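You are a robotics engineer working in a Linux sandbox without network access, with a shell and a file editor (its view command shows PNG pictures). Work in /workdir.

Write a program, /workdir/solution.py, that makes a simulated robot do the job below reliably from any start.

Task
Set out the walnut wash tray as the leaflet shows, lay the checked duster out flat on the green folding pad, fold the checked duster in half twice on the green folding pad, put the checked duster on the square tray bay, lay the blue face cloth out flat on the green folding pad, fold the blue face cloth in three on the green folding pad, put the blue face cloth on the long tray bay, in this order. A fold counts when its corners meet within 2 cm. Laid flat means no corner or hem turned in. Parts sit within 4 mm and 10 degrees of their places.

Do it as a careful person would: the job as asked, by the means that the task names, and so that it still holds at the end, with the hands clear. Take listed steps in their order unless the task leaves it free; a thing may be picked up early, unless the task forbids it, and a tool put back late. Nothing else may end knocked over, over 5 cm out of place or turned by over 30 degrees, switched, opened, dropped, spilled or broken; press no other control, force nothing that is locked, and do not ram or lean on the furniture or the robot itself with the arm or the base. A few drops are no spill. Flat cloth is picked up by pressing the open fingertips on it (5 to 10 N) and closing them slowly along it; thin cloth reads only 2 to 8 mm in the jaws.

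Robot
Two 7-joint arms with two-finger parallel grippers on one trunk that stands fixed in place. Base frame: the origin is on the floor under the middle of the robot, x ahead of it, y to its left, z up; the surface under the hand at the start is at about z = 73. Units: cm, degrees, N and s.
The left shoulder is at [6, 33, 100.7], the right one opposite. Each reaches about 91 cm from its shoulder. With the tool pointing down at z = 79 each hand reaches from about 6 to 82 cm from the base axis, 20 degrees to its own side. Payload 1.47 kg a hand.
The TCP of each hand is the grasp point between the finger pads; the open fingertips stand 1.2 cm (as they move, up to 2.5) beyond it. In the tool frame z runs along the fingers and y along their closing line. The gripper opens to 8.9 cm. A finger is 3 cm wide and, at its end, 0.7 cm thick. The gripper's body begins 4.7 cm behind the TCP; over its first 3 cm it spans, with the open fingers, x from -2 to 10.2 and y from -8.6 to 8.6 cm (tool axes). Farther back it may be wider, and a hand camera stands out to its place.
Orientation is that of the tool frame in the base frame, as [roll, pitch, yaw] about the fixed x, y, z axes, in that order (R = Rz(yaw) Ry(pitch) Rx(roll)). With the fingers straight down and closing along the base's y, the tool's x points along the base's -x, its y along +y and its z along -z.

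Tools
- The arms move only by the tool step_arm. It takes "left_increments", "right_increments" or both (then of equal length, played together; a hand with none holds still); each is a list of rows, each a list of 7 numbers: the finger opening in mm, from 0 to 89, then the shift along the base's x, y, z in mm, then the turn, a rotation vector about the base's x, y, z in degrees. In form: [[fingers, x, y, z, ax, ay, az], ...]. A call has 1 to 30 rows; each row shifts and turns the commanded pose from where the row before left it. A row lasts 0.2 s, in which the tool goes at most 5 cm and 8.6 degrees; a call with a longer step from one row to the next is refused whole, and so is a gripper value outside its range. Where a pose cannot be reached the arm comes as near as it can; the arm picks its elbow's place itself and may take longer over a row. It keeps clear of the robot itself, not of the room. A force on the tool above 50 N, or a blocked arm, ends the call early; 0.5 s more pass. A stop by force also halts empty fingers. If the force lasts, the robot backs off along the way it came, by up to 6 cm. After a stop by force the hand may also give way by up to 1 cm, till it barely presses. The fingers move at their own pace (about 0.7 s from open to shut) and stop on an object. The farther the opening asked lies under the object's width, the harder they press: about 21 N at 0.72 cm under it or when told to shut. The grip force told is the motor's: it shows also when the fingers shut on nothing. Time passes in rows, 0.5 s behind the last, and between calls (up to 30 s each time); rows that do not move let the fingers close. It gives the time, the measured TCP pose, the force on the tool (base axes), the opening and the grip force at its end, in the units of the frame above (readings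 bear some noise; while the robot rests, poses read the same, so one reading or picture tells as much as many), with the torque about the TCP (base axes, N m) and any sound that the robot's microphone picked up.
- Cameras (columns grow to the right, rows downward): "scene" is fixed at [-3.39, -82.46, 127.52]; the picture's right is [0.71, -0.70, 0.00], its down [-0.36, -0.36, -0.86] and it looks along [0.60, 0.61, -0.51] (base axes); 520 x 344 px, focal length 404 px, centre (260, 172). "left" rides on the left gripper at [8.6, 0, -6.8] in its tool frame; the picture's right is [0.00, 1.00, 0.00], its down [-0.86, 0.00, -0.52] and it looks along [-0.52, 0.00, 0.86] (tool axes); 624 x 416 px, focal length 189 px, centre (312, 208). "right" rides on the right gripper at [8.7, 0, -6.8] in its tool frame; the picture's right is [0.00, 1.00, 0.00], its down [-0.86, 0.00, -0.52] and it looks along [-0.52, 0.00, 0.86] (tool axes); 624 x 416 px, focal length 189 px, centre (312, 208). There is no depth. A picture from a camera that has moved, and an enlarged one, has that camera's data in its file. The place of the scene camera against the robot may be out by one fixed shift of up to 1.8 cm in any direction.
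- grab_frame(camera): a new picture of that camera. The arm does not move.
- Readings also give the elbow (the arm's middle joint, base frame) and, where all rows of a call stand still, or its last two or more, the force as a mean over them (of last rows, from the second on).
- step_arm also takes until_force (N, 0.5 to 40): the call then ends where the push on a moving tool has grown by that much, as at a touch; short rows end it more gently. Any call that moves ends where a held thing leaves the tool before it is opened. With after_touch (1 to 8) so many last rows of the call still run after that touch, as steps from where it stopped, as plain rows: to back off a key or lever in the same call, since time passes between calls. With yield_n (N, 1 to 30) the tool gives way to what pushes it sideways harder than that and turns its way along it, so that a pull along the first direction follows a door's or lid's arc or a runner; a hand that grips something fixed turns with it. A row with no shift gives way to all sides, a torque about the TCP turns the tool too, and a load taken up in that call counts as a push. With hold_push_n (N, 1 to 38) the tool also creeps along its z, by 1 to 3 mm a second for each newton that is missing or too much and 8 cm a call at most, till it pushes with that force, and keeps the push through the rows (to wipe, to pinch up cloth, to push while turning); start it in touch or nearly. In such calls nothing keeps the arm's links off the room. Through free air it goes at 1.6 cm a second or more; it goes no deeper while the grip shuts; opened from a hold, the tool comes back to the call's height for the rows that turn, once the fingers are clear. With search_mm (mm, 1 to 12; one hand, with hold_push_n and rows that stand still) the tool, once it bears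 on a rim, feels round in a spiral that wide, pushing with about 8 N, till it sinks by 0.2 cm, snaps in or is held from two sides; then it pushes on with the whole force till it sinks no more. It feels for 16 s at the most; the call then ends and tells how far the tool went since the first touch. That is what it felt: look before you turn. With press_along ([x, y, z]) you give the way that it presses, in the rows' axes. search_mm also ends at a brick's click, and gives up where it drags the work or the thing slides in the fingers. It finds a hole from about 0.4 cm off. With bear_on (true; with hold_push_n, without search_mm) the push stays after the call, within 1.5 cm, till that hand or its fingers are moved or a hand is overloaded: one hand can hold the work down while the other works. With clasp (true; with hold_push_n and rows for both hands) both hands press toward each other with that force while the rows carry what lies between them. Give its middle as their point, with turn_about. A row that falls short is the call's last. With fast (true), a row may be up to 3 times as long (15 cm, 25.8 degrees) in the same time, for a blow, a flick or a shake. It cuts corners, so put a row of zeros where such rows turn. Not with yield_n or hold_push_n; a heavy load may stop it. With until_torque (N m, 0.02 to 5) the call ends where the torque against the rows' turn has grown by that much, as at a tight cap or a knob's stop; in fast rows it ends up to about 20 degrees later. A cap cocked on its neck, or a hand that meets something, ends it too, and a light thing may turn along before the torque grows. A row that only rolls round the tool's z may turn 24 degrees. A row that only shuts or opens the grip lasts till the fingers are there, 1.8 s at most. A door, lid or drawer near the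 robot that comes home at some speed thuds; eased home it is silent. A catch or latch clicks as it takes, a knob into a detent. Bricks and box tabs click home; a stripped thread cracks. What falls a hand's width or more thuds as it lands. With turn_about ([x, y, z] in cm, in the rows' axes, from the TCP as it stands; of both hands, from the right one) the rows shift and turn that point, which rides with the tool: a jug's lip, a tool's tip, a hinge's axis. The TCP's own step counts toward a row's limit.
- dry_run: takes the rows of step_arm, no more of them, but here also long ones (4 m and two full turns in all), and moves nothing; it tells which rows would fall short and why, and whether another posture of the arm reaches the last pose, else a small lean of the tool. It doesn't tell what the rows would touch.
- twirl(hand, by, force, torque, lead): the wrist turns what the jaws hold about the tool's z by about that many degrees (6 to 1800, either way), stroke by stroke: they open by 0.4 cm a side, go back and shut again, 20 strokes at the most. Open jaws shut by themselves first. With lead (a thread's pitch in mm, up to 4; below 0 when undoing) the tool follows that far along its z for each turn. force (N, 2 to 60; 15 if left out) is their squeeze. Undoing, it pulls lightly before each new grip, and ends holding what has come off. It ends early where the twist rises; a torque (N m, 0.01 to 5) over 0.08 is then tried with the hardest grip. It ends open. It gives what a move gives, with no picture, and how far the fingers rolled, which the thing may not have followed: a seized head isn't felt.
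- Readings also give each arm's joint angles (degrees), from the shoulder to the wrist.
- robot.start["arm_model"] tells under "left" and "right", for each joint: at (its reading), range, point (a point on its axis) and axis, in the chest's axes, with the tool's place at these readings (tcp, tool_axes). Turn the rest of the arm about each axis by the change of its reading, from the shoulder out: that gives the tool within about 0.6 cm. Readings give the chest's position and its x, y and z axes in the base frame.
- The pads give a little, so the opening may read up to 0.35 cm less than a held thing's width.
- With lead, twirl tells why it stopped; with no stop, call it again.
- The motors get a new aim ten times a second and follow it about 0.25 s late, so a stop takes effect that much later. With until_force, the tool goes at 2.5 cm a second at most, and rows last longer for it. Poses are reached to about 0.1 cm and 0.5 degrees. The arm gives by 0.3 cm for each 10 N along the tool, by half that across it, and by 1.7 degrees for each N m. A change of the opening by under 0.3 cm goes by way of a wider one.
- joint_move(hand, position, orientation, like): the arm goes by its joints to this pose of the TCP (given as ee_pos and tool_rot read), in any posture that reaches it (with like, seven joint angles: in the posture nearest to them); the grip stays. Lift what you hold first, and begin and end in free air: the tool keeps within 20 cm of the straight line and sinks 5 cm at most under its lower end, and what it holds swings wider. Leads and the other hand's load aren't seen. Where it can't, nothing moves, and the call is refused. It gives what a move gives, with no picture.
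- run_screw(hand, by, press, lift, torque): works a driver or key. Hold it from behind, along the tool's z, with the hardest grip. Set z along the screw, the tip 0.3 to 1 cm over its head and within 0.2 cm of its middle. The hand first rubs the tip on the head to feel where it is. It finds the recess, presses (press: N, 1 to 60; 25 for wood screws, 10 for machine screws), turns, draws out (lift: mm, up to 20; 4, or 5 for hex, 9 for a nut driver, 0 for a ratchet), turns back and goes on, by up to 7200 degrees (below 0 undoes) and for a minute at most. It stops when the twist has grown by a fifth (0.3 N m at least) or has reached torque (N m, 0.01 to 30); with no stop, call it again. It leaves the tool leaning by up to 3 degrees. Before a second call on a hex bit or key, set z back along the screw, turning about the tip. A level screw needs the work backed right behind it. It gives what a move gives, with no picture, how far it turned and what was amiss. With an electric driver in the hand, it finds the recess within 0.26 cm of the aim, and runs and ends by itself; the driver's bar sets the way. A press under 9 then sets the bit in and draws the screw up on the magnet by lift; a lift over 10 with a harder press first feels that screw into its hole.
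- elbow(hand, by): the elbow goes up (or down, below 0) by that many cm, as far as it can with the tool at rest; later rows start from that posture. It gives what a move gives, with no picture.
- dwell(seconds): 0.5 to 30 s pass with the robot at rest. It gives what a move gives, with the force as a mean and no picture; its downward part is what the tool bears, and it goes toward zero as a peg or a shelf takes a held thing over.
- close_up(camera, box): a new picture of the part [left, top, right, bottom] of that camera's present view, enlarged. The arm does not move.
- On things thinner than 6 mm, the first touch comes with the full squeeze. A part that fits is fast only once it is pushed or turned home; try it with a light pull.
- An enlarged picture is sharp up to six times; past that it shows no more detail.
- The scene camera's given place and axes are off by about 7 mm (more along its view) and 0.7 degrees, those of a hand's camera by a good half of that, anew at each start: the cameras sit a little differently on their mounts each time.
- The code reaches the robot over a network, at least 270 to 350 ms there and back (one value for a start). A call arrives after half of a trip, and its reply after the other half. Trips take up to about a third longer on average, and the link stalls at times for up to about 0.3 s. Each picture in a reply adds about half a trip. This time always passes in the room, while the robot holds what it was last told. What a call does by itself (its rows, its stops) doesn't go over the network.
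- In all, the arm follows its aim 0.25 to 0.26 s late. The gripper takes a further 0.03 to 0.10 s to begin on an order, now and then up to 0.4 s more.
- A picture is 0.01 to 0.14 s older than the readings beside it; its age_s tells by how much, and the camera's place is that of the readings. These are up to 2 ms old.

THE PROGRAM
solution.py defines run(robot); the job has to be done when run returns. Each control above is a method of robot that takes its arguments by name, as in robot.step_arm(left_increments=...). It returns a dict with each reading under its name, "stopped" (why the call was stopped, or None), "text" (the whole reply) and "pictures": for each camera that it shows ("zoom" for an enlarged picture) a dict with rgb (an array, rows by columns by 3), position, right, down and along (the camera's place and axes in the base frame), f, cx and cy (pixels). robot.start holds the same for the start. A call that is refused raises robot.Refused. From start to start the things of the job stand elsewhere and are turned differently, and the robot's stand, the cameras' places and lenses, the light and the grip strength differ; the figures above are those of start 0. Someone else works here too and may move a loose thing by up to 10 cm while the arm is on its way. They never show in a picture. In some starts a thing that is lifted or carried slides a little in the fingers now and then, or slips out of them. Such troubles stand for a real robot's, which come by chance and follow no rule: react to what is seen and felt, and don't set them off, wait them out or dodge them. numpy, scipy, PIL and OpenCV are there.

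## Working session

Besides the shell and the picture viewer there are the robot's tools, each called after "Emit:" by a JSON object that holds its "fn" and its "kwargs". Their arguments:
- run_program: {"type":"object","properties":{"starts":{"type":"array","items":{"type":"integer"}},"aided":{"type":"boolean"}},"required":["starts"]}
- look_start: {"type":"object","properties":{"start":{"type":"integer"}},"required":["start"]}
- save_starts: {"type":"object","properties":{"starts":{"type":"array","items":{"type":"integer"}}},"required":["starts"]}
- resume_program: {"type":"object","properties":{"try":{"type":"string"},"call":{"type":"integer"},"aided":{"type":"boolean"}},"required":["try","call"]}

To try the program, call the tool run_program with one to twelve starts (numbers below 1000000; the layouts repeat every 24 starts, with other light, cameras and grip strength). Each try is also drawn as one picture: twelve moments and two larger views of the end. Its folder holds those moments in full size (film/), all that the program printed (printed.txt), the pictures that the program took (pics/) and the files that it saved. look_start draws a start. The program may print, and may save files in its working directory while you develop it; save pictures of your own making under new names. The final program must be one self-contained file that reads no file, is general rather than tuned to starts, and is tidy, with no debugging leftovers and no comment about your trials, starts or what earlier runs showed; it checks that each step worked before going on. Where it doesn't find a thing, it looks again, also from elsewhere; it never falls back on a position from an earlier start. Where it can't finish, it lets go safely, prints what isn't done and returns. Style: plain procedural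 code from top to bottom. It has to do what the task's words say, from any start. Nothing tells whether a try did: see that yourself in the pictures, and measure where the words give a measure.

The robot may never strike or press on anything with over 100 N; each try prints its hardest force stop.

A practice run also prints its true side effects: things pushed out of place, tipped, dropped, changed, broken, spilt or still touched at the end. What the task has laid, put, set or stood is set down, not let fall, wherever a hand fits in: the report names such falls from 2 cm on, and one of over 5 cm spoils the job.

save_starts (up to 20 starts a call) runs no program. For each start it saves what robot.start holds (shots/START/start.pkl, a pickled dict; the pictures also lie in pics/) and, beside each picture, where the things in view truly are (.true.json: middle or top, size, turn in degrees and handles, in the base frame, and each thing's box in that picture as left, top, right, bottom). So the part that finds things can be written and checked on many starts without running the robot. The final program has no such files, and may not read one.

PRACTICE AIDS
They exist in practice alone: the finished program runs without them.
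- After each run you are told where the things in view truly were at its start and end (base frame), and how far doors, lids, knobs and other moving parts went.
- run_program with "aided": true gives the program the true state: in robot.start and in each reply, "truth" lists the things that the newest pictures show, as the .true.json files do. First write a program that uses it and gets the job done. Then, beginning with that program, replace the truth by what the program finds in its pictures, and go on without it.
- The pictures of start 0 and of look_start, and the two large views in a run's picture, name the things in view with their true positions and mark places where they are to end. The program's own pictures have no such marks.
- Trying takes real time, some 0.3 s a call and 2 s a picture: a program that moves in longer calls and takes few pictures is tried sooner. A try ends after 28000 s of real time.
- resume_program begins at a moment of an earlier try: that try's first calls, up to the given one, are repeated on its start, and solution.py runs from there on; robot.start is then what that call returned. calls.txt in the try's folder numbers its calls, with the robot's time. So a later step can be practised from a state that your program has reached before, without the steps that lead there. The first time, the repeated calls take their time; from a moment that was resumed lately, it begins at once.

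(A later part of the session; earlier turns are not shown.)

View /workdir/dev/m.png

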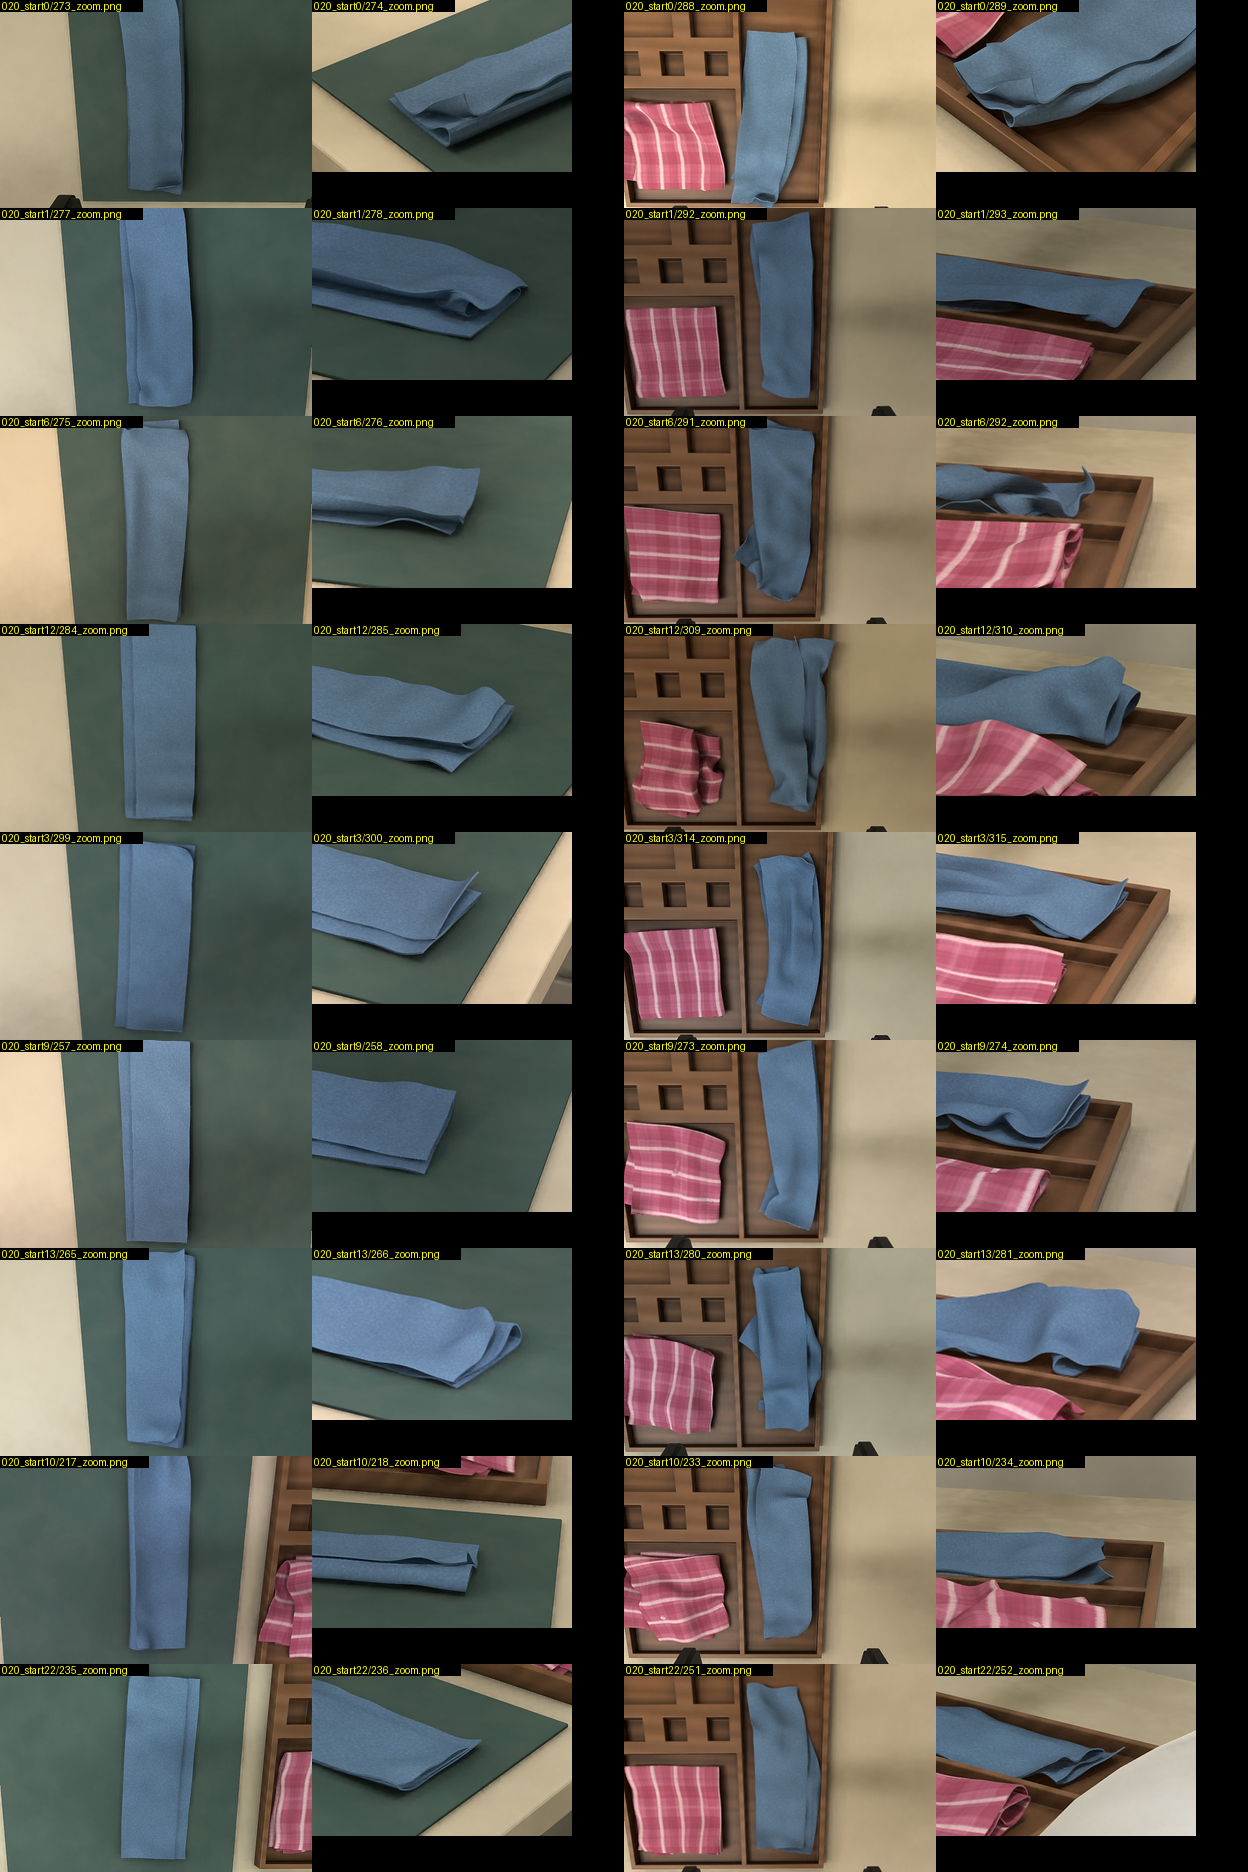

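```bash
cd /workdir; for s in 0 1 6 12 3 9 13 10 22 2 15 16; do echo "== $s"; awk '/BLUE/{f=1} f' runs/020_start$s/log.txt | awk '/FOLD/{f=1} f' | grep -v TRUE | cut -c1-330; done
```

```text
== 0
575s #49 FOLD 1.9
596s #49 [pinched] rt=1515 L[58.74, -15.11, 76.01] w0.24 R[36.97, -14.57, 75.98] w0.55
597s #51 far hem [13.2, 13.3]
617s #52 LOOK area 205 sides [7.8, 26.8, 7.9, 25.3] gaps [0.0, 0.4, 0.5, 0.2] mid [-2.3, 5.8] K [(11, 10, 84, 0.8), (-15, 10, 95, 0.7), (-16, 2, 80, 1.1), (11, 2, 86, 1.5)]
617s #54 short of the bay 7.8 [11.06, -59.83]
630s #54 [pinched] rt=1586 L[38.4, -3.9, 76.01] w0.46 R[58.33, -5.42, 76.09] w0.28
661s #57 LOOK area 223 sides [25.9, 9.5, 25.3, 8.5] gaps [1.8, 1.4, 0.1, 0.2] mid [-2.9, -43.2] K [(10, -40, 93, 0.4), (-15, -37, 76, 1.0), (-16, -44, 92, 1.4), (9, -48, 113, 2.8)]
661s #58 [end] rt=1666 L[40.04, 21.53, 103.96] w8.89 R[42.83, -56.4, 96.68] w8.87
== 1
597s #50 FOLD 2.6
616s #50 [pinched] rt=1635 L[63.2, -5.81, 75.94] w0.4 R[41.36, -5.42, 75.94] w0.53
618s #52 far hem [13.3, 13.2]
637s #53 LOOK area 234 sides [9.6, 26.7, 8.5, 25.6] gaps [0.3, 1.0, 0.5, 0.1] mid [1.4, 4.6] K [(14, 9, 93, 0.4), (-11, 9, 107, 1.7), (-11, 0, 104, 1.5), (15, 1, 89, 0.7)]
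637s #55 short of the bay 0.0 [15.39, -51.89]
649s #55 [pinched] rt=1708 L[42.12, 2.5, 76.13] w0.39 R[62.56, 3.23, 76.66] w0.36
678s #58 LOOK area 198 sides [7.3, 26.8, 8.7, 24.0] gaps [0.5, 0.7, 0.7, 0.2] mid [-0.3, -45.8] K [(12, -41, 98, 1.0), (-12, -42, 108, 2.2), (-13, -50, 92, 0.9), (13, -49, 77, 1.5)]
678s #59 [end] rt=1798 L[40.11, 31.63, 104.0] w8.89 R[43.03, -46.69, 96.6] w8.88
== 6
581s #54 FOLD 1.9
600s #54 [pinched] rt=1466 L[53.03, -10.41, 75.97] w0.61 R[31.69, -10.57, 75.96] w0.28
602s #56 far hem [12.1, 13.1]
629s #57 LOOK area 216 sides [26.7, 9.1, 26.0, 7.5] gaps [0.5, 1.6, 0.3, 0.2] mid [2.0, 4.6] K [(15, 1, 122, 2.6), (15, 9, 100, 1.0), (-11, 9, 88, 0.5), (-12, 2, 89, 1.6), (13, 0, 136, 3.9)]
629s #59 short of the bay 0.0 [14.98, -56.0]
642s #59 [pinched] rt=1558 L[32.15, -1.94, 76.03] w0.22 R[52.77, -2.75, 76.05] w0.37
668s #62 LOOK area 213 sides [25.2, 8.2, 23.4, 10.8] gaps [2.3, 0.3, 0.9, 2.4] mid [0.6, -45.1] K [(12, -41, 127, 4.5), (-5, -38, 94, 0.9), (-11, -43, 151, 6.3), (12, -50, 96, 1.5), (13, -44, 137, 4.4)]
668s #63 [end] rt=1631 L[35.47, 26.38, 103.96] w8.85 R[32.78, -51.56, 96.45] w8.84
== 12
617s #50 FOLD 2.6
632s #50 [pinched] rt=1589 L[63.05, -6.04, 75.93] w0.23 R[42.1, -5.24, 75.93] w0.25
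634s #52 far hem [13.6, 13.5]
654s #53 LOOK area 241 sides [25.1, 9.6, 25.0, 9.8] gaps [0.4, 0.2, 0.3, 0.2] mid [1.8, 4.8] K [(14, 9, 99, 1.1), (-11, 10, 91, 0.6), (-11, 0, 91, 0.6), (14, 0, 90, 0.6)]
654s #55 short of the bay 0.0 [14.87, -52.04]
667s #55 [pinched] rt=1660 L[43.0, 3.54, 76.01] w0.3 R[62.1, 2.99, 76.05] w0.28
672s #56 early row 7 (row 7: the arm would meet the other arm; short by 1.2 cm and 0.0 degrees)
674s #56 early row 1 (row 1: the arm would meet the other arm; short by 2.4 cm and 0.0 degrees)
675s #56 early row 1 (row 1: the arm would meet the other arm; short by 0.7 cm and 0.0 degrees)
676s #56 early row 1 (row 1: the arm would meet the other arm; short by 2.4 cm and 0.0 degrees)
677s #56 early row 1 (row 1: the arm would meet the other arm; short by 3.5 cm and 0.0 degrees)
679s #56 early row 1 (row 1: the arm would meet the other arm; short by 1.7 cm and 0.0 degrees)
680s #56 early row 1 (row 1: the arm would meet the other arm; short by 4.4 cm and 0.0 degrees)
681s #56 early row 1 (row 1: the arm would meet the other arm; short by 0.6 cm and 0.0 degrees)
683s #56 early row 1 (row 1: the arm would meet the other arm; short by 2.4 cm and 2.0 degrees)
705s #58 LOOK area 213 sides [25.3, 11.8, 23.4, 6.8] gaps [1.8, 0.2, 1.8, 0.0] mid [-0.4, -47.0] K [(11, -42, 110, 1.9), (-11, -43, 80, 1.6), (-13, -50, 84, 2.0), (12, -53, 80, 1.3)]
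705s #59 [end] rt=1794 L[40.1, 31.48, 103.93] w8.88 R[42.93, -46.61, 96.56] w8.87
== 3
649s #54 FOLD 2.6
669s #54 [pinched] rt=1659 L[54.76, -10.51, 75.92] w0.25 R[33.87, -10.77, 75.92] w0.44
670s #56 far hem [13.6, 13.7]
691s #57 LOOK area 240 sides [25.1, 9.5, 25.0, 9.7] gaps [0.4, 0.3, 0.2, 0.2] mid [-1.9, 5.9] K [(11, 10, 94, 0.7), (-14, 12, 97, 0.9), (-15, 2, 94, 0.7), (10, 0, 92, 0.5)]
691s #59 short of the bay 0.9 [14.95, -56.01]
703s #59 [pinched] rt=1741 L[34.34, 0.05, 76.34] w0.57 R[53.41, -1.07, 76.04] w0.26
729s #62 LOOK area 190 sides [25.2, 8.1, 23.0, 8.2] gaps [1.5, 1.5, 0.1, 0.2] mid [-1.2, -46.4] K [(10, -41, 93, 1.8), (-10, -41, 125, 3.4), (-12, -42, 125, 3.5), (-14, -49, 92, 0.4), (11, -49, 104, 2.3)]
729s #63 [end] rt=1826 L[39.84, 26.51, 104.03] w8.86 R[37.75, -51.48, 96.47] w8.89
== 9
516s #51 FOLD 2.6
532s #51 [pinched] rt=1356 L[54.17, -10.91, 75.95] w0.22 R[31.83, -10.06, 75.96] w0.24
534s #53 far hem [13.4, 13.3]
554s #54 LOOK area 232 sides [26.1, 9.3, 25.6, 8.7] gaps [0.2, 0.3, 0.2, 0.1] mid [2.7, 5.0] K [(15, 9, 98, 0.7), (-10, 10, 90, 0.5), (-10, 1, 89, 0.5), (16, 0, 91, 0.5)]
554s #56 short of the bay 0.0 [15.19, -55.95]
567s #56 [pinched] rt=1439 L[33.29, -1.6, 76.13] w0.55 R[53.43, -1.26, 76.1] w0.61
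596s #59 LOOK area 193 sides [27.7, 8.0, 23.3, 8.0] gaps [1.5, 1.2, 0.0, 0.1] mid [-0.2, -46.7] K [(11, -42, 98, 1.1), (-11, -42, 100, 1.5), (-14, -50, 82, 1.1), (13, -49, 83, 1.3)]
596s #60 [end] rt=1523 L[35.36, 26.58, 103.91] w8.89 R[32.58, -51.51, 96.6] w8.88
== 13
563s #47 FOLD 1.9
579s #47 [pinched] rt=1425 L[63.44, -5.98, 75.94] w0.24 R[42.62, -4.24, 75.96] w0.23
580s #49 far hem [14.3, 13.8]
602s #50 LOOK area 213 sides [25.5, 9.2, 24.2, 8.1] gaps [0.3, 0.7, 0.0, 0.2] mid [3.0, 6.7] K [(15, 11, 93, 0.6), (-9, 11, 96, 0.8), (-10, 3, 86, 0.9), (15, 1, 95, 2.5)]
602s #52 short of the bay 0.0 [15.05, -51.99]
614s #52 [pinched] rt=1507 L[44.08, 5.48, 75.99] w0.35 R[63.23, 4.5, 76.16] w0.26
642s #55 LOOK area 189 sides [9.1, 23.8, 8.5, 23.1] gaps [0.0, 2.5, 0.8, 1.6] mid [-0.3, -46.1] K [(11, -42, 89, 1.5), (2, -39, 91, 0.9), (-8, -42, 148, 5.7), (-12, -43, 94, 1.5), (-13, -50, 81, 2.1), (11, -48, 99, 1.5)]
642s #56 [end] rt=1579 L[39.88, 31.58, 104.01] w8.89 R[42.98, -46.17, 96.48] w8.86
== 10
458s #42 FOLD 1.9
473s #42 [pinched] rt=1180 L[35.17, 12.22, 75.94] w0.23 R[57.14, 13.52, 75.94] w0.27
475s #44 far hem [13.3, 13.0]
495s #45 LOOK area 209 sides [7.9, 25.5, 8.3, 26.4] gaps [0.2, 0.2, 0.6, 0.3] mid [0.9, -5.5] K [(14, -1, 82, 1.4), (-12, -2, 82, 1.6), (-12, -10, 92, 0.6), (14, -9, 105, 1.4)]
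495s #47 short of the bay 0.0 [15.01, -7.99]
508s #47 [pinched] rt=1250 L[36.44, 3.1, 76.2] w0.32 R[56.7, 3.71, 76.31] w0.72
534s #50 LOOK area 203 sides [7.6, 23.8, 9.4, 25.6] gaps [0.1, 1.4, 0.5, 1.2] mid [0.3, -45.2] K [(12, -40, 109, 3.1), (-12, -42, 82, 1.2), (11, -49, 93, 0.9)]
534s #51 [end] rt=1328 L[40.06, 41.56, 104.03] w8.87 R[37.85, -36.33, 96.44] w8.83
== 22
468s #46 FOLD 2.6
486s #46 [pinched] rt=1261 L[38.72, 7.71, 75.94] w0.65 R[59.63, 7.35, 75.93] w0.26
488s #48 far hem [13.8, 13.9]
505s #49 LOOK area 235 sides [24.7, 9.5, 24.9, 9.5] gaps [0.1, 0.2, 0.2, 0.3] mid [-1.9, -5.5] K [(11, -1, 89, 0.5), (-14, 0, 93, 0.6), (-14, -10, 90, 0.4), (10, -11, 94, 0.6)]
505s #51 short of the bay 0.0 [14.97, -26.02]
517s #51 [pinched] rt=1328 L[39.3, -1.5, 75.98] w0.42 R[58.13, -2.17, 76.03] w0.33
543s #54 LOOK area 216 sides [10.8, 24.9, 7.9, 23.8] gaps [0.1, 2.2, 1.2, 0.1] mid [-0.7, -45.5] K [(12, -40, 70, 2.3), (-12, -41, 94, 0.9), (-13, -50, 91, 0.6), (12, -47, 104, 1.5)]
543s #55 [end] rt=1420 L[39.92, 36.5, 103.98] w8.87 R[42.42, -41.33, 96.57] w8.89
== 2
524s #49 FOLD 1.9
542s #49 [pinched] rt=1326 L[32.42, 13.41, 75.94] w0.24 R[53.05, 12.88, 75.94] w0.33
544s #51 far hem [13.7, 14.2]
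564s #52 LOOK area 204 sides [24.8, 8.2, 25.8, 8.1] gaps [0.3, 0.2, 0.4, 0.2] mid [1.7, -5.5] K [(15, -2, 89, 1.1), (-11, -1, 82, 1.2), (-11, -9, 101, 1.1), (14, -10, 92, 0.6)]
564s #54 short of the bay 0.0 [15.01, -5.97]
575s #54 [pinched] rt=1410 L[32.66, 3.67, 76.05] w0.29 R[51.71, 3.34, 76.46] w0.31
591s #56 early row 6 (row 6: the arm would meet the other arm; short by 1.5 cm and 0.0 degrees)
592s #56 early row 1 (row 1: the arm would meet the other arm; short by 3.3 cm and 1.0 degrees)
592s #56 short left [28.5, -36.37, 80.31, 90.12, 15.01, -3.97, 30.0] [29.61, -36.2, 77.25] [90.11, 14.68, -4.72] [63.7, 63.6, 21.1, 56.3, -37.7, 57.9, 1.6]
592s #56 TROUBLE the left hand did not get there d, 4.5, span + 4), 'step': 2})|    ~~~~^^^^^^^^^^^^^^^^^^^^^^^^^^^^^^^^^^^^^^^^^^^^^^^^^^^^^^^^^^^^^^^^^^^^^^^^^^^^^^^^^^^^^^^^^^^^^^^^^^^^^^^^^^^^^^^^^|  File "solution.py", line 238, in move|    raise Trouble('the %s hand did not get there' % h)|<run_path>.Trouble: the left hand
596s #56 early row 1 (row 1: the arm would meet the other arm; short by 2.2 cm and 1.0 degrees)
598s #56 early row 1 (row 1: the arm would meet the other arm; short by 3.0 cm and 1.0 degrees)
599s #56 early row 1 (row 1: the arm would meet the other arm; short by 3.1 cm and 1.0 degrees)
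599s #56 short left [29.62, -36.21, 90.0, 90.11, 15.32, -6.62, 35.0] [29.54, -36.31, 80.0] [90.13, 14.68, -4.92] [47.8, 77.4, 69.7, 53.2, -83.0, 79.2, 9.8]
608s #56 tidied left [-108.7, 72.5, 133.2, 129.9, -46.6, 107.9, 125.5] [-17.1, -33.2, 0.4, 135.1, 0.2, 78.4, 73.0]
610s #56 [end] rt=1493 L[35.65, 41.86, 103.86] w8.89 R[35.85, -24.39, 103.89] w8.88
== 15
646s #57 FOLD 2.6
655s #57 early row 9 (row 9: joint 1 at its end (1 is at the shoulder); short by 4.2 cm and 0.0 degrees)
656s #57 early row 1 (row 1: joint 1 at its end (1 is at the shoulder); short by 4.3 cm and 0.0 degrees)
657s #57 early row 1 (row 1: joint 1 at its end (1 is at the shoulder); short by 3.3 cm and 0.0 degrees)
658s #57 early row 1 (row 1: joint 1 at its end (1 is at the shoulder); short by 4.1 cm and 0.0 degrees)
658s #57 short left [38.53, 12.82, 76.5, -0.38, 0.0, 0.0, 48.0] [38.56, 12.87, 80.03] [-0.4, -0.0, -0.0] [123.5, -58.0, -90.2, 140.6, -68.5, 65.7, -101.1]
658s #57 TROUBLE the left hand did not get there        opening + wider)|             ^^^^^^^^^^^^^^^^|  File "solution.py", line 1193, in approach|    move(above, pose(0.7))|    ~~~~^^^^^^^^^^^^^^^^^^|  File "solution.py", line 238, in move|    raise Trouble('the %s hand did not get there' % h)|<run_path>.Trouble: the left hand
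661s #57 early row 1 (row 1: joint 1 at its end (1 is at the shoulder); short by 0.8 cm and 0.0 degrees)
662s #57 early row 1 (row 1: joint 1 at its end (1 is at the shoulder); short by 1.2 cm and 0.0 degrees)
663s #57 early row 1 (row 1: joint 1 at its end (1 is at the shoulder); short by 1.7 cm and 0.0 degrees)
678s #57 tidied right [102.4, -65.0, -52.0, 124.6, -47.2, 102.3, 151.2] [12.7, -25.1, 0.9, 129.3, 0.5, 75.6, 103.8]
678s #57 [end] rt=1707 L[40.04, 41.52, 103.91] w8.9 R[40.08, -24.6, 103.95] w8.82
== 16
527s #48 FOLD 1.9
548s #48 [pinched] rt=1306 L[31.45, 12.01, 75.94] w0.23 R[52.57, 12.38, 75.95] w0.43
549s #50 far hem [13.9, 13.7]
555s #50 early row 1 (row 1: the arm would meet the other arm; short by 0.5 cm and 4.0 degrees)
557s #50 early row 1 (row 1: the arm would meet the other arm; short by 0.4 cm and 3.0 degrees)
558s #50 early row 1 (row 1: joint 1 at its end (1 is at the shoulder); short by 0.8 cm and 7.0 degrees)
558s #50 short left [31.64, -1.77, 76.28, 1.69, -0.71, 39.99, 0.0] [31.5, -0.98, 77.77] [1.45, -0.44, 25.5] [175.5, -83.4, -90.6, 109.9, -76.6, 111.7, -72.0]
558s #50 TROUBLE the left hand did not get there  end, ahead)|    ~~~~~~~~~~^^^^^^^^^^^^^^^^^^|  File "solution.py", line 1553, in lay_crease|    move({**down, 'step': 1})|    ~~~~^^^^^^^^^^^^^^^^^^^^^|  File "solution.py", line 238, in move|    raise Trouble('the %s hand did not get there' % h)|<run_path>.Trouble: the left hand
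575s #50 tidied left [59.8, -61.4, -45.8, 131.6, -39.9, 98.4, 117.2] [-16.4, -33.9, 0.2, 135.6, -0.3, 78.0, 73.7]
578s #50 [end] rt=1373 L[35.57, 41.71, 103.9] w8.9 R[35.63, -24.55, 103.97] w8.87
```

```bash
cd /workdir; cat dev/ed.py; cat dev/mock.py | head -80; sed -n 1,140p src/b_tray.py
```

```text
class Ed:
    def __init__(s,p): s.p='/workdir/src/'+p; s.s=open(s.p).read()
    def rep(s,a,b):
        assert s.s.count(a)==1,(a,s.s.count(a)); s.s=s.s.replace(a,b)
    def fn(s,name,new):
        """replace a whole top-level function"""
        i=s.s.index('def '+name+'('); j=s.s.find('\n\n\n',i); j=len(s.s.rstrip('\n')) if j<0 else j
        if new: s.s=s.s[:i]+new.strip('\n')+s.s[j:]
        else: s.s=s.s[:i]+s.s[j+3:]
    def save(s): open(s.p,'w').write(s.s)
import sys,pickle,numpy as np,os,traceback
sys.path.insert(0,'/workdir'); os.chdir('/tmp')
import solution as s
from scipy.spatial.transform import Rotation as R
s.log=lambda *a:print("   ",*a) if "short of" in str(a[0]) and a[1] else 0; s.tell=lambda *a:0; s.tidy_posture=lambda *a:0; s.peek=s.view=lambda *a:0
class Robot:
    class Refused(Exception): pass
    def __init__(r):
        r.start=pickle.load(open('/workdir/shots/0/start.pkl','rb')); r.r={k:v for k,v in r.start.items() if k not in('pictures','truth')}; r.notes={}; r.t=0
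    def note(r,k,v,worst=max):
        key=(r.tag,k); r.notes[key]=worst(r.notes.get(key,v),v)
    def step_arm(r,left_increments=None,right_increments=None,**o):
        rows={'left':left_increments,'right':right_increments}; n=len(left_increments or right_increments); assert 0<n<=30
        r.r=dict(r.r)
        for i in range(n):
            F={}
            for h in s.HANDS:
                if rows[h]:
                    w=np.array(rows[h][i]); assert np.isfinite(w).all() and np.linalg.norm(w[1:4])<=(150 if o.get('fast') else 50) and np.linalg.norm(w[4:])<=8.6
                    r.r[h+'_ee_pos']=(np.array(r.r[h+'_ee_pos'])+w[1:4]/10).tolist()
                    r.r[h+'_tool_rot']=(R.from_rotvec(w[4:],degrees=True)*R.from_euler('xyz',r.r[h+'_tool_rot'],degrees=True)).as_euler('xyz',degrees=True).tolist()
                    r.r[h+'_width']=max(w[0]/10,0.2)
                M=R.from_euler('xyz',r.r[h+'_tool_rot'],degrees=True).as_matrix(); p=np.array(r.r[h+'_ee_pos']); F[h]=p,M
                f=M[:,2]; lean=s.unit(f[:2])*np.degrees(np.arccos(min(1,-f[2]))); T=R.from_rotvec([-lean[1],lean[0],0],degrees=True).as_matrix()@M@s.FINGERS_DOWN
                att=np.r_[s.nearest_turn(s.heading(T[:,0]),s.state['attitude'][h][0],360),lean]
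                st=s.stretch(h,p,att)
                if st>63.2: r.note(h[0]+'far',round(st,1))
                if st<18.3: r.note(h[0]+'near',round(st,1),min)
                d=abs(s.nearest_turn(att[0]-s.bearing(h,p)-180,0,360))
                if d>170: r.note(h[0]+'wrist',round(d))
                if r.pts is not None:
                    c=s.clearance(p,att,r.r[h+'_width'],r.pts)
                    if c<1.0: r.note(h[0]+'clear',round(c,1),min)
                low=min((p+M@[x,y,z])[2] for x,y,z in ((11,2.5,-6.6),(11,-2.5,-6.6),(-6,2,-8.3),(-6,-2,-8.3),(0,6.5,-3.7),(0,-6.5,-3.7)))
                if low<74.7: r.note(h[0]+'low',round(low,1),min)
                if np.linalg.norm(lean)>48 and p[2]<80: r.note(h[0]+'lean',round(np.linalg.norm(lean)))
                F[h]=p,M,att
            pl,Ml,_=F['left']; G=np.array([pl+Ml@[x,y,z] for x,y,z in [(x,y,z) for x in(-6,0,11) for y in(-2,2) for z in(-8.3,-12)]+[(x,y,z) for x in(-3.3,3.3) for y in(-5.3,0,5.3) for z in (-4.7,-12,-20)]])
            c=s.clearance(F['right'][0],F['right'][2],r.r['right_width'],G)
            if c<2.5: r.note('hands',(round(float(c),1),F['left'][0].round().tolist(),F['left'][2].round().tolist(),F['right'][0].round().tolist(),F['right'][2].round().tolist()),min)
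        r.t+=0.2*n+0.9
        return dict(r.r,text='ok',stopped=None,pictures={})
def rect(c,a,b,turn=0):
    return s.placed(np.r_[c,turn],s.rectangle(-a/2,a/2,-b/2,b/2,0.1)[0])
for P in ((50.5,-11.5),(45.5,-6.5),(40.5,-6.5),(50.5,-1.5),(40.5,8.5),(45.5,3.5),(50.5,8.5)):
    r=Robot(); r.tag='start'; r.pts=None; s.begin(r); P=np.array(P); S=s.state
    S.update(pad=np.r_[P,0],tray=np.r_[P+[0,-36],0],heaps=[],leaflet=np.array([P+[31,-25],P+[31,20]]),flip={'left':0,'right':0})
    S['parts']={k:np.r_[P+[0,-36]+v.place,90] for k,v in s.PARTS.items()}
    s.move({h:s.park(h) for h in s.HANDS}); r.notes={}; r.pts=s.obstacles('tray'); W=s.work_place(); D,B=s.DUSTER,s.FACE_CLOTH
    s.close_up=lambda *a:None; s.picture=lambda h:None
    def low(h,c,d):
        top=s.place(s.OTHER[h]); s.move({h:s.goal(top+[0,8*s.SIDE[h],-33],s.OUTWARD[h],s.inward(h,70),0)}); return 36
    s.take_lowest_point=low
    def do(tag,f,*a):
        o=s.outline; s.outline=lambda *a:None; s.look_at(D,P); s.outline=o
        r.tag=tag; t=r.t
        try: f(*a)
        except Exception: print(tag,traceback.format_exc()[-400:])
        r.tag='look'; s.move({h:s.goal(s.at(s.place(h),max(s.place(h)[2],84))) for h in s.HANDS})
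    e=np.array([max(P[0]-12,33),P[1]]); tri=np.array([e+[0,-18],e+[18,0],e+[0,18]])
    s.outline=lambda *a: np.vstack([np.linspace(p,q,int(10*s.norm(q-p)),endpoint=False) for p,q in zip(tri,np.roll(tri,-1,0))])
    do('heap',s.lay_from_heap,D,rect(P+[-8,26],14,15,20))
    for k in range(4):
        L=rect(W,27,27,8); do('relay%d'%k,s.lay_again,D,L,*s.hems(s.quadrangle(L))[k],(1,-1)[k//2])
    for k in(1,-1): do('drag%d'%k,s.draw_smooth,D,rect(W-[3*k,0],27,27,3),k*s.AHEAD)
    S.update(lead=1.5,inset=6.3,short=1.9)
    s.cloth_end=lambda h,c,start,ahead:start+9*ahead
    do('book',s.fold_in_four,D,rect(W,28,28,3))
    for k,v in enumerate(((3.2,4,0),(2.2,8,0),(1.0,4,36))):
        S['sled']=v; do('sled%d'%k,s.draw_into_square_bay,D,rect(np.array([max(P[0]-4,42)-1,P[1]+2]),14,14))
    do('Z',s.fold_in_three,B,rect(W,26,26,3))
    do('slingL',s.sling_into_long_bay,B,rect(W+[0,1*(1 if P[1]<0 else -1)],25,8))
    for k,L in enumerate((rect(P+[-6.2,-29.7],14,14),rect(P+[0,-45],25,8))): do('redo%d'%k,s.pick_up_heap,L)
    do('anyhow',s.put_down_anyhow)
    T={}
    for (t,k),v in r.notes.items(): T.setdefault(t,[]).append(f'{k}={v}')
    for t,v in T.items(): print('  ',t,*v)


# ---------------------------------------------------------------- the tray and its parts

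# rim: height of the outline that is seen from above; hold: height of the fingertips when it is set in;
# place: in the tray's frame, as the leaflet shows it; floor: the level it stands on there.
Part = namedtuple('Part', 'length width height rim hold place floor red blue')
DISH, SOAP = 'white soap dish', 'lilac guest soap'
PARTS = {
    DISH: Part(9.0, 5.6, 2.4, 2.2, 1.4, (11.97, 10.36), 73.6, (-0.04, 0.1), (-0.125, 0.02)),
    SOAP: Part(7.0, 4.0, 2.4, 1.9, 1.35, (11.97, 10.36), 74.8, (0.06, 0.24), (0.07, 0.3)),
    'teal tooth mug': Part(5.5, 5.5, 8.5, 8.5, 4.6, (12.04, 0.48), 73.6, (-4, -0.3), (-0.06, 0.2)),
    'pink lotion bottle': Part(3.0, 3.0, 7.2, 5.3, 2.6, (5.77, 0.05), 73.6, (0.14, 1.0), (-0.11, 0.1)),
    'orange shower gel bottle': Part(3.0, 3.0, 7.2, 5.3, 2.6, (5.77, 6.23), 73.6, (0.3, 0.9), (-4, -0.7)),
    'green shampoo bottle': Part(3.0, 3.0, 7.2, 5.3, 2.6, (5.77, 12.39), 73.6, (-1.2, -0.25), (-1.4, -0.33)),
}
TRAY_TOP = 74.8
TRAY_HALF = 15.8
RECESS_DEPTH = 1.2
SQUARE_BAY, LONG_BAY = (-14.9, 2.5, -2.4, 14.98), (-14.9, 14.9, -14.96, -3.18)
RECESSES = (SQUARE_BAY, LONG_BAY, (9.12, 14.92, 5.78, 14.98), (9.12, 14.92, -2.38, 3.38),
            (4.22, 7.42, 10.84, 14.04), (4.22, 7.42, 4.68, 7.88), (4.22, 7.42, -1.5, 1.7))
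LOOK_Z = 96.0
PECKS = [(0, 0), (0, 0)] + [((0.08 + k / 70) * math.cos(2.4 * k), (0.08 + k / 70) * math.sin(2.4 * k)) for k in range(12)]


def placed(pose, points):
    """Points given in the frame of a pose (x, y, turn), in the base frame."""
    ahead = direction(pose[2])
    return pose[:2] + np.asarray(points, float) @ np.array([ahead, left_of(ahead)])


def rectangle(near, far, right, left, spacing):
    """Points along the sides of a rectangle, and their outward normals."""
    ends, points, normals = np.array([[near, right], [far, right], [far, left], [near, left]]), [], []
    for first, last in zip(ends, np.roll(ends, -1, 0)):
        count = math.ceil(norm(last - first) / spacing)
        points += [first + (last - first) * (i + 0.5) / count for i in range(count)]
        normals += [-left_of(unit(last - first))] * count
    return np.array(points), np.array(normals)


def use(hand):
    """Sends the other hand out of the way."""
    other = OTHER[hand]
    if norm(place(other) - park(other)[0]) > 5:
        move({other: goal(at(place(other), max(place(other)[2], 92)))}, {other: park(other)})


def look_down(hand, point, z=LOOK_Z, yaw=180):
    use(hand)
    move({hand: goal(at(place(hand), max(place(hand)[2], 87)))}, {hand: viewpoint(at(point, z), 0, yaw, 15)})
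    return close_up(hand, at(point, TABLE_Z), 0.58 * (z - TABLE_Z))


def walnut(red, blue):
    return (red > 0.2) & (red < 0.7) & (blue < -0.24) & (blue > -0.8)


def fit_tray(pic, tray):
    """The tray's pose from the steps down into its recesses, starting from a pose that is nearly right."""
    points, normals = (np.concatenate(both) for both in zip(*(rectangle(*box, 0.5) for box in RECESSES)))
    red, blue, green = hues(pic, 0.5)
    for reach in (0.7, 0.35, 0.3):
        steps = np.arange(-reach, reach, 0.02)
        lines = placed(tray, points[:, None] + normals[:, None] * steps[:, None])
        lines = np.dstack([lines, np.full(lines.shape[:2], TRAY_TOP)])
        rise = gaussian_filter1d(sample(pic, green, lines), 2, axis=1, order=1)
        seen = walnut(sample(pic, red, lines), sample(pic, blue, lines)).mean(1) > 0.8
        seen &= np.nan_to_num(rise.max(1)) > 0.7
        if seen.sum() < 60:
            return None
        edges = lines[seen, rise[seen].argmax(1), :2]
        result = least_squares(lambda pose: ((edges - placed(pose, points[seen]))
                                             * (placed(pose, normals[seen]) - pose[:2])).sum(1) / 0.03, tray, loss='cauchy')
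        tray = result.x
    log('tray', tray, int(seen.sum()), float(np.median(abs(result.fun))))  # DEV
    return tray if np.median(abs(result.fun)) < 2 else None


def find_tray():
    for shift in ((0, -36), (0, -48), (-8, -28), (10, -36)):
        pic = look_down('right', state['pad'][:2] + shift, 110)
        for patch in patches(walnut(*hues(pic, 1.5)[:2]), 3000):
            middle, size, turn = cv2.minAreaRect(on_plane(pic, border(patch), TRAY_TOP).astype(np.float32))
            tray = fit_tray(pic, np.array([*middle, nearest_turn(turn, 0, 90)]))
            if tray is not None and max(abs(np.array(size) - 2 * TRAY_HALF)) < 3:
                tray = fit_tray(look_down('right', placed(tray, (9, 7))), tray)
            if tray is not None:
                state['tray'] = tray
                return
    raise Trouble('the tray was not found')


def white(red, blue, green):
    return (red > -0.04) & (red < 0.1) & (blue > -0.125) & (blue < 0.08) & (green > 110)


def find_leaflet():
    """Notes the two ends of the line on which the leaflet stands."""
    pad = state['pad'][:2]
    for shift in ((18, -4), (10, -4), (18, -16)):
        look_down('right', pad + shift, 112)
        pic = picture('right')
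        beyond = on_plane(pic, all_pixels(pic), TABLE_Z)[..., 0] > pad[0] + 22
        for patch in patches(white(*hues(pic)) & beyond, 1500)[:1]:
            line = on_plane(pic, border(patch), TABLE_Z)
            strips = np.round(line[:, 1])
            foot = np.array([[line[strips == y, 0].min(), y] for y in np.unique(strips)])
            foot = foot[abs(foot[:, 0] - np.percentile(foot[:, 0], 30)) < 2]
            slope = least_squares(lambda k: foot[:, 0] - k[0] * foot[:, 1] - k[1], [0, np.median(foot[:, 0])], loss='cauchy', f_scale=0.2)
            ends = foot[abs(slope.fun) < 0.5, 1][[0, -1]] + [-0.5, 0.5]
            log('leaflet', np.c_[np.polyval(slope.x, ends), ends] - pad)  # DEV
            if ends[1] - ends[0] > 30:
                state['leaflet'] = np.c_[np.polyval(slope.x, ends), ends]
                return
    raise Trouble('the leaflet was not found')


def level_under(name, point):
    """The level on which the part would stand there."""
    if max(abs(point - state['tray'][:2])) < TRAY_HALF:
        return PARTS[name].floor
    return PAD_Z if max(abs(point - state['pad'][:2])) < PAD_HALF else TABLE_Z


def on_leaflet(point):
    right, left = state['leaflet']
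    return cross(point - right, unit(left - right)) > 0 and right[1] + 4 < point[1] < left[1]


def part_mask(colours, name):
    part, (red, blue, green) = PARTS[name], colours
    mask = (red > part.red[0]) & (red < part.red[1]) & (blue > part.blue[0]) & (blue < part.blue[1])
    return cv2.medianBlur((mask & (green > (125 if name == DISH else 20))).astype(np.uint8), 3)


def spot(pic, colours, name, tolerance):
    """The pose (x, y, turn) of the standing part in the picture, and its outline's size; or None."""
    part, mask, nadir, best = PARTS[name], part_mask(colours, name), pic['position'][:2], None
```

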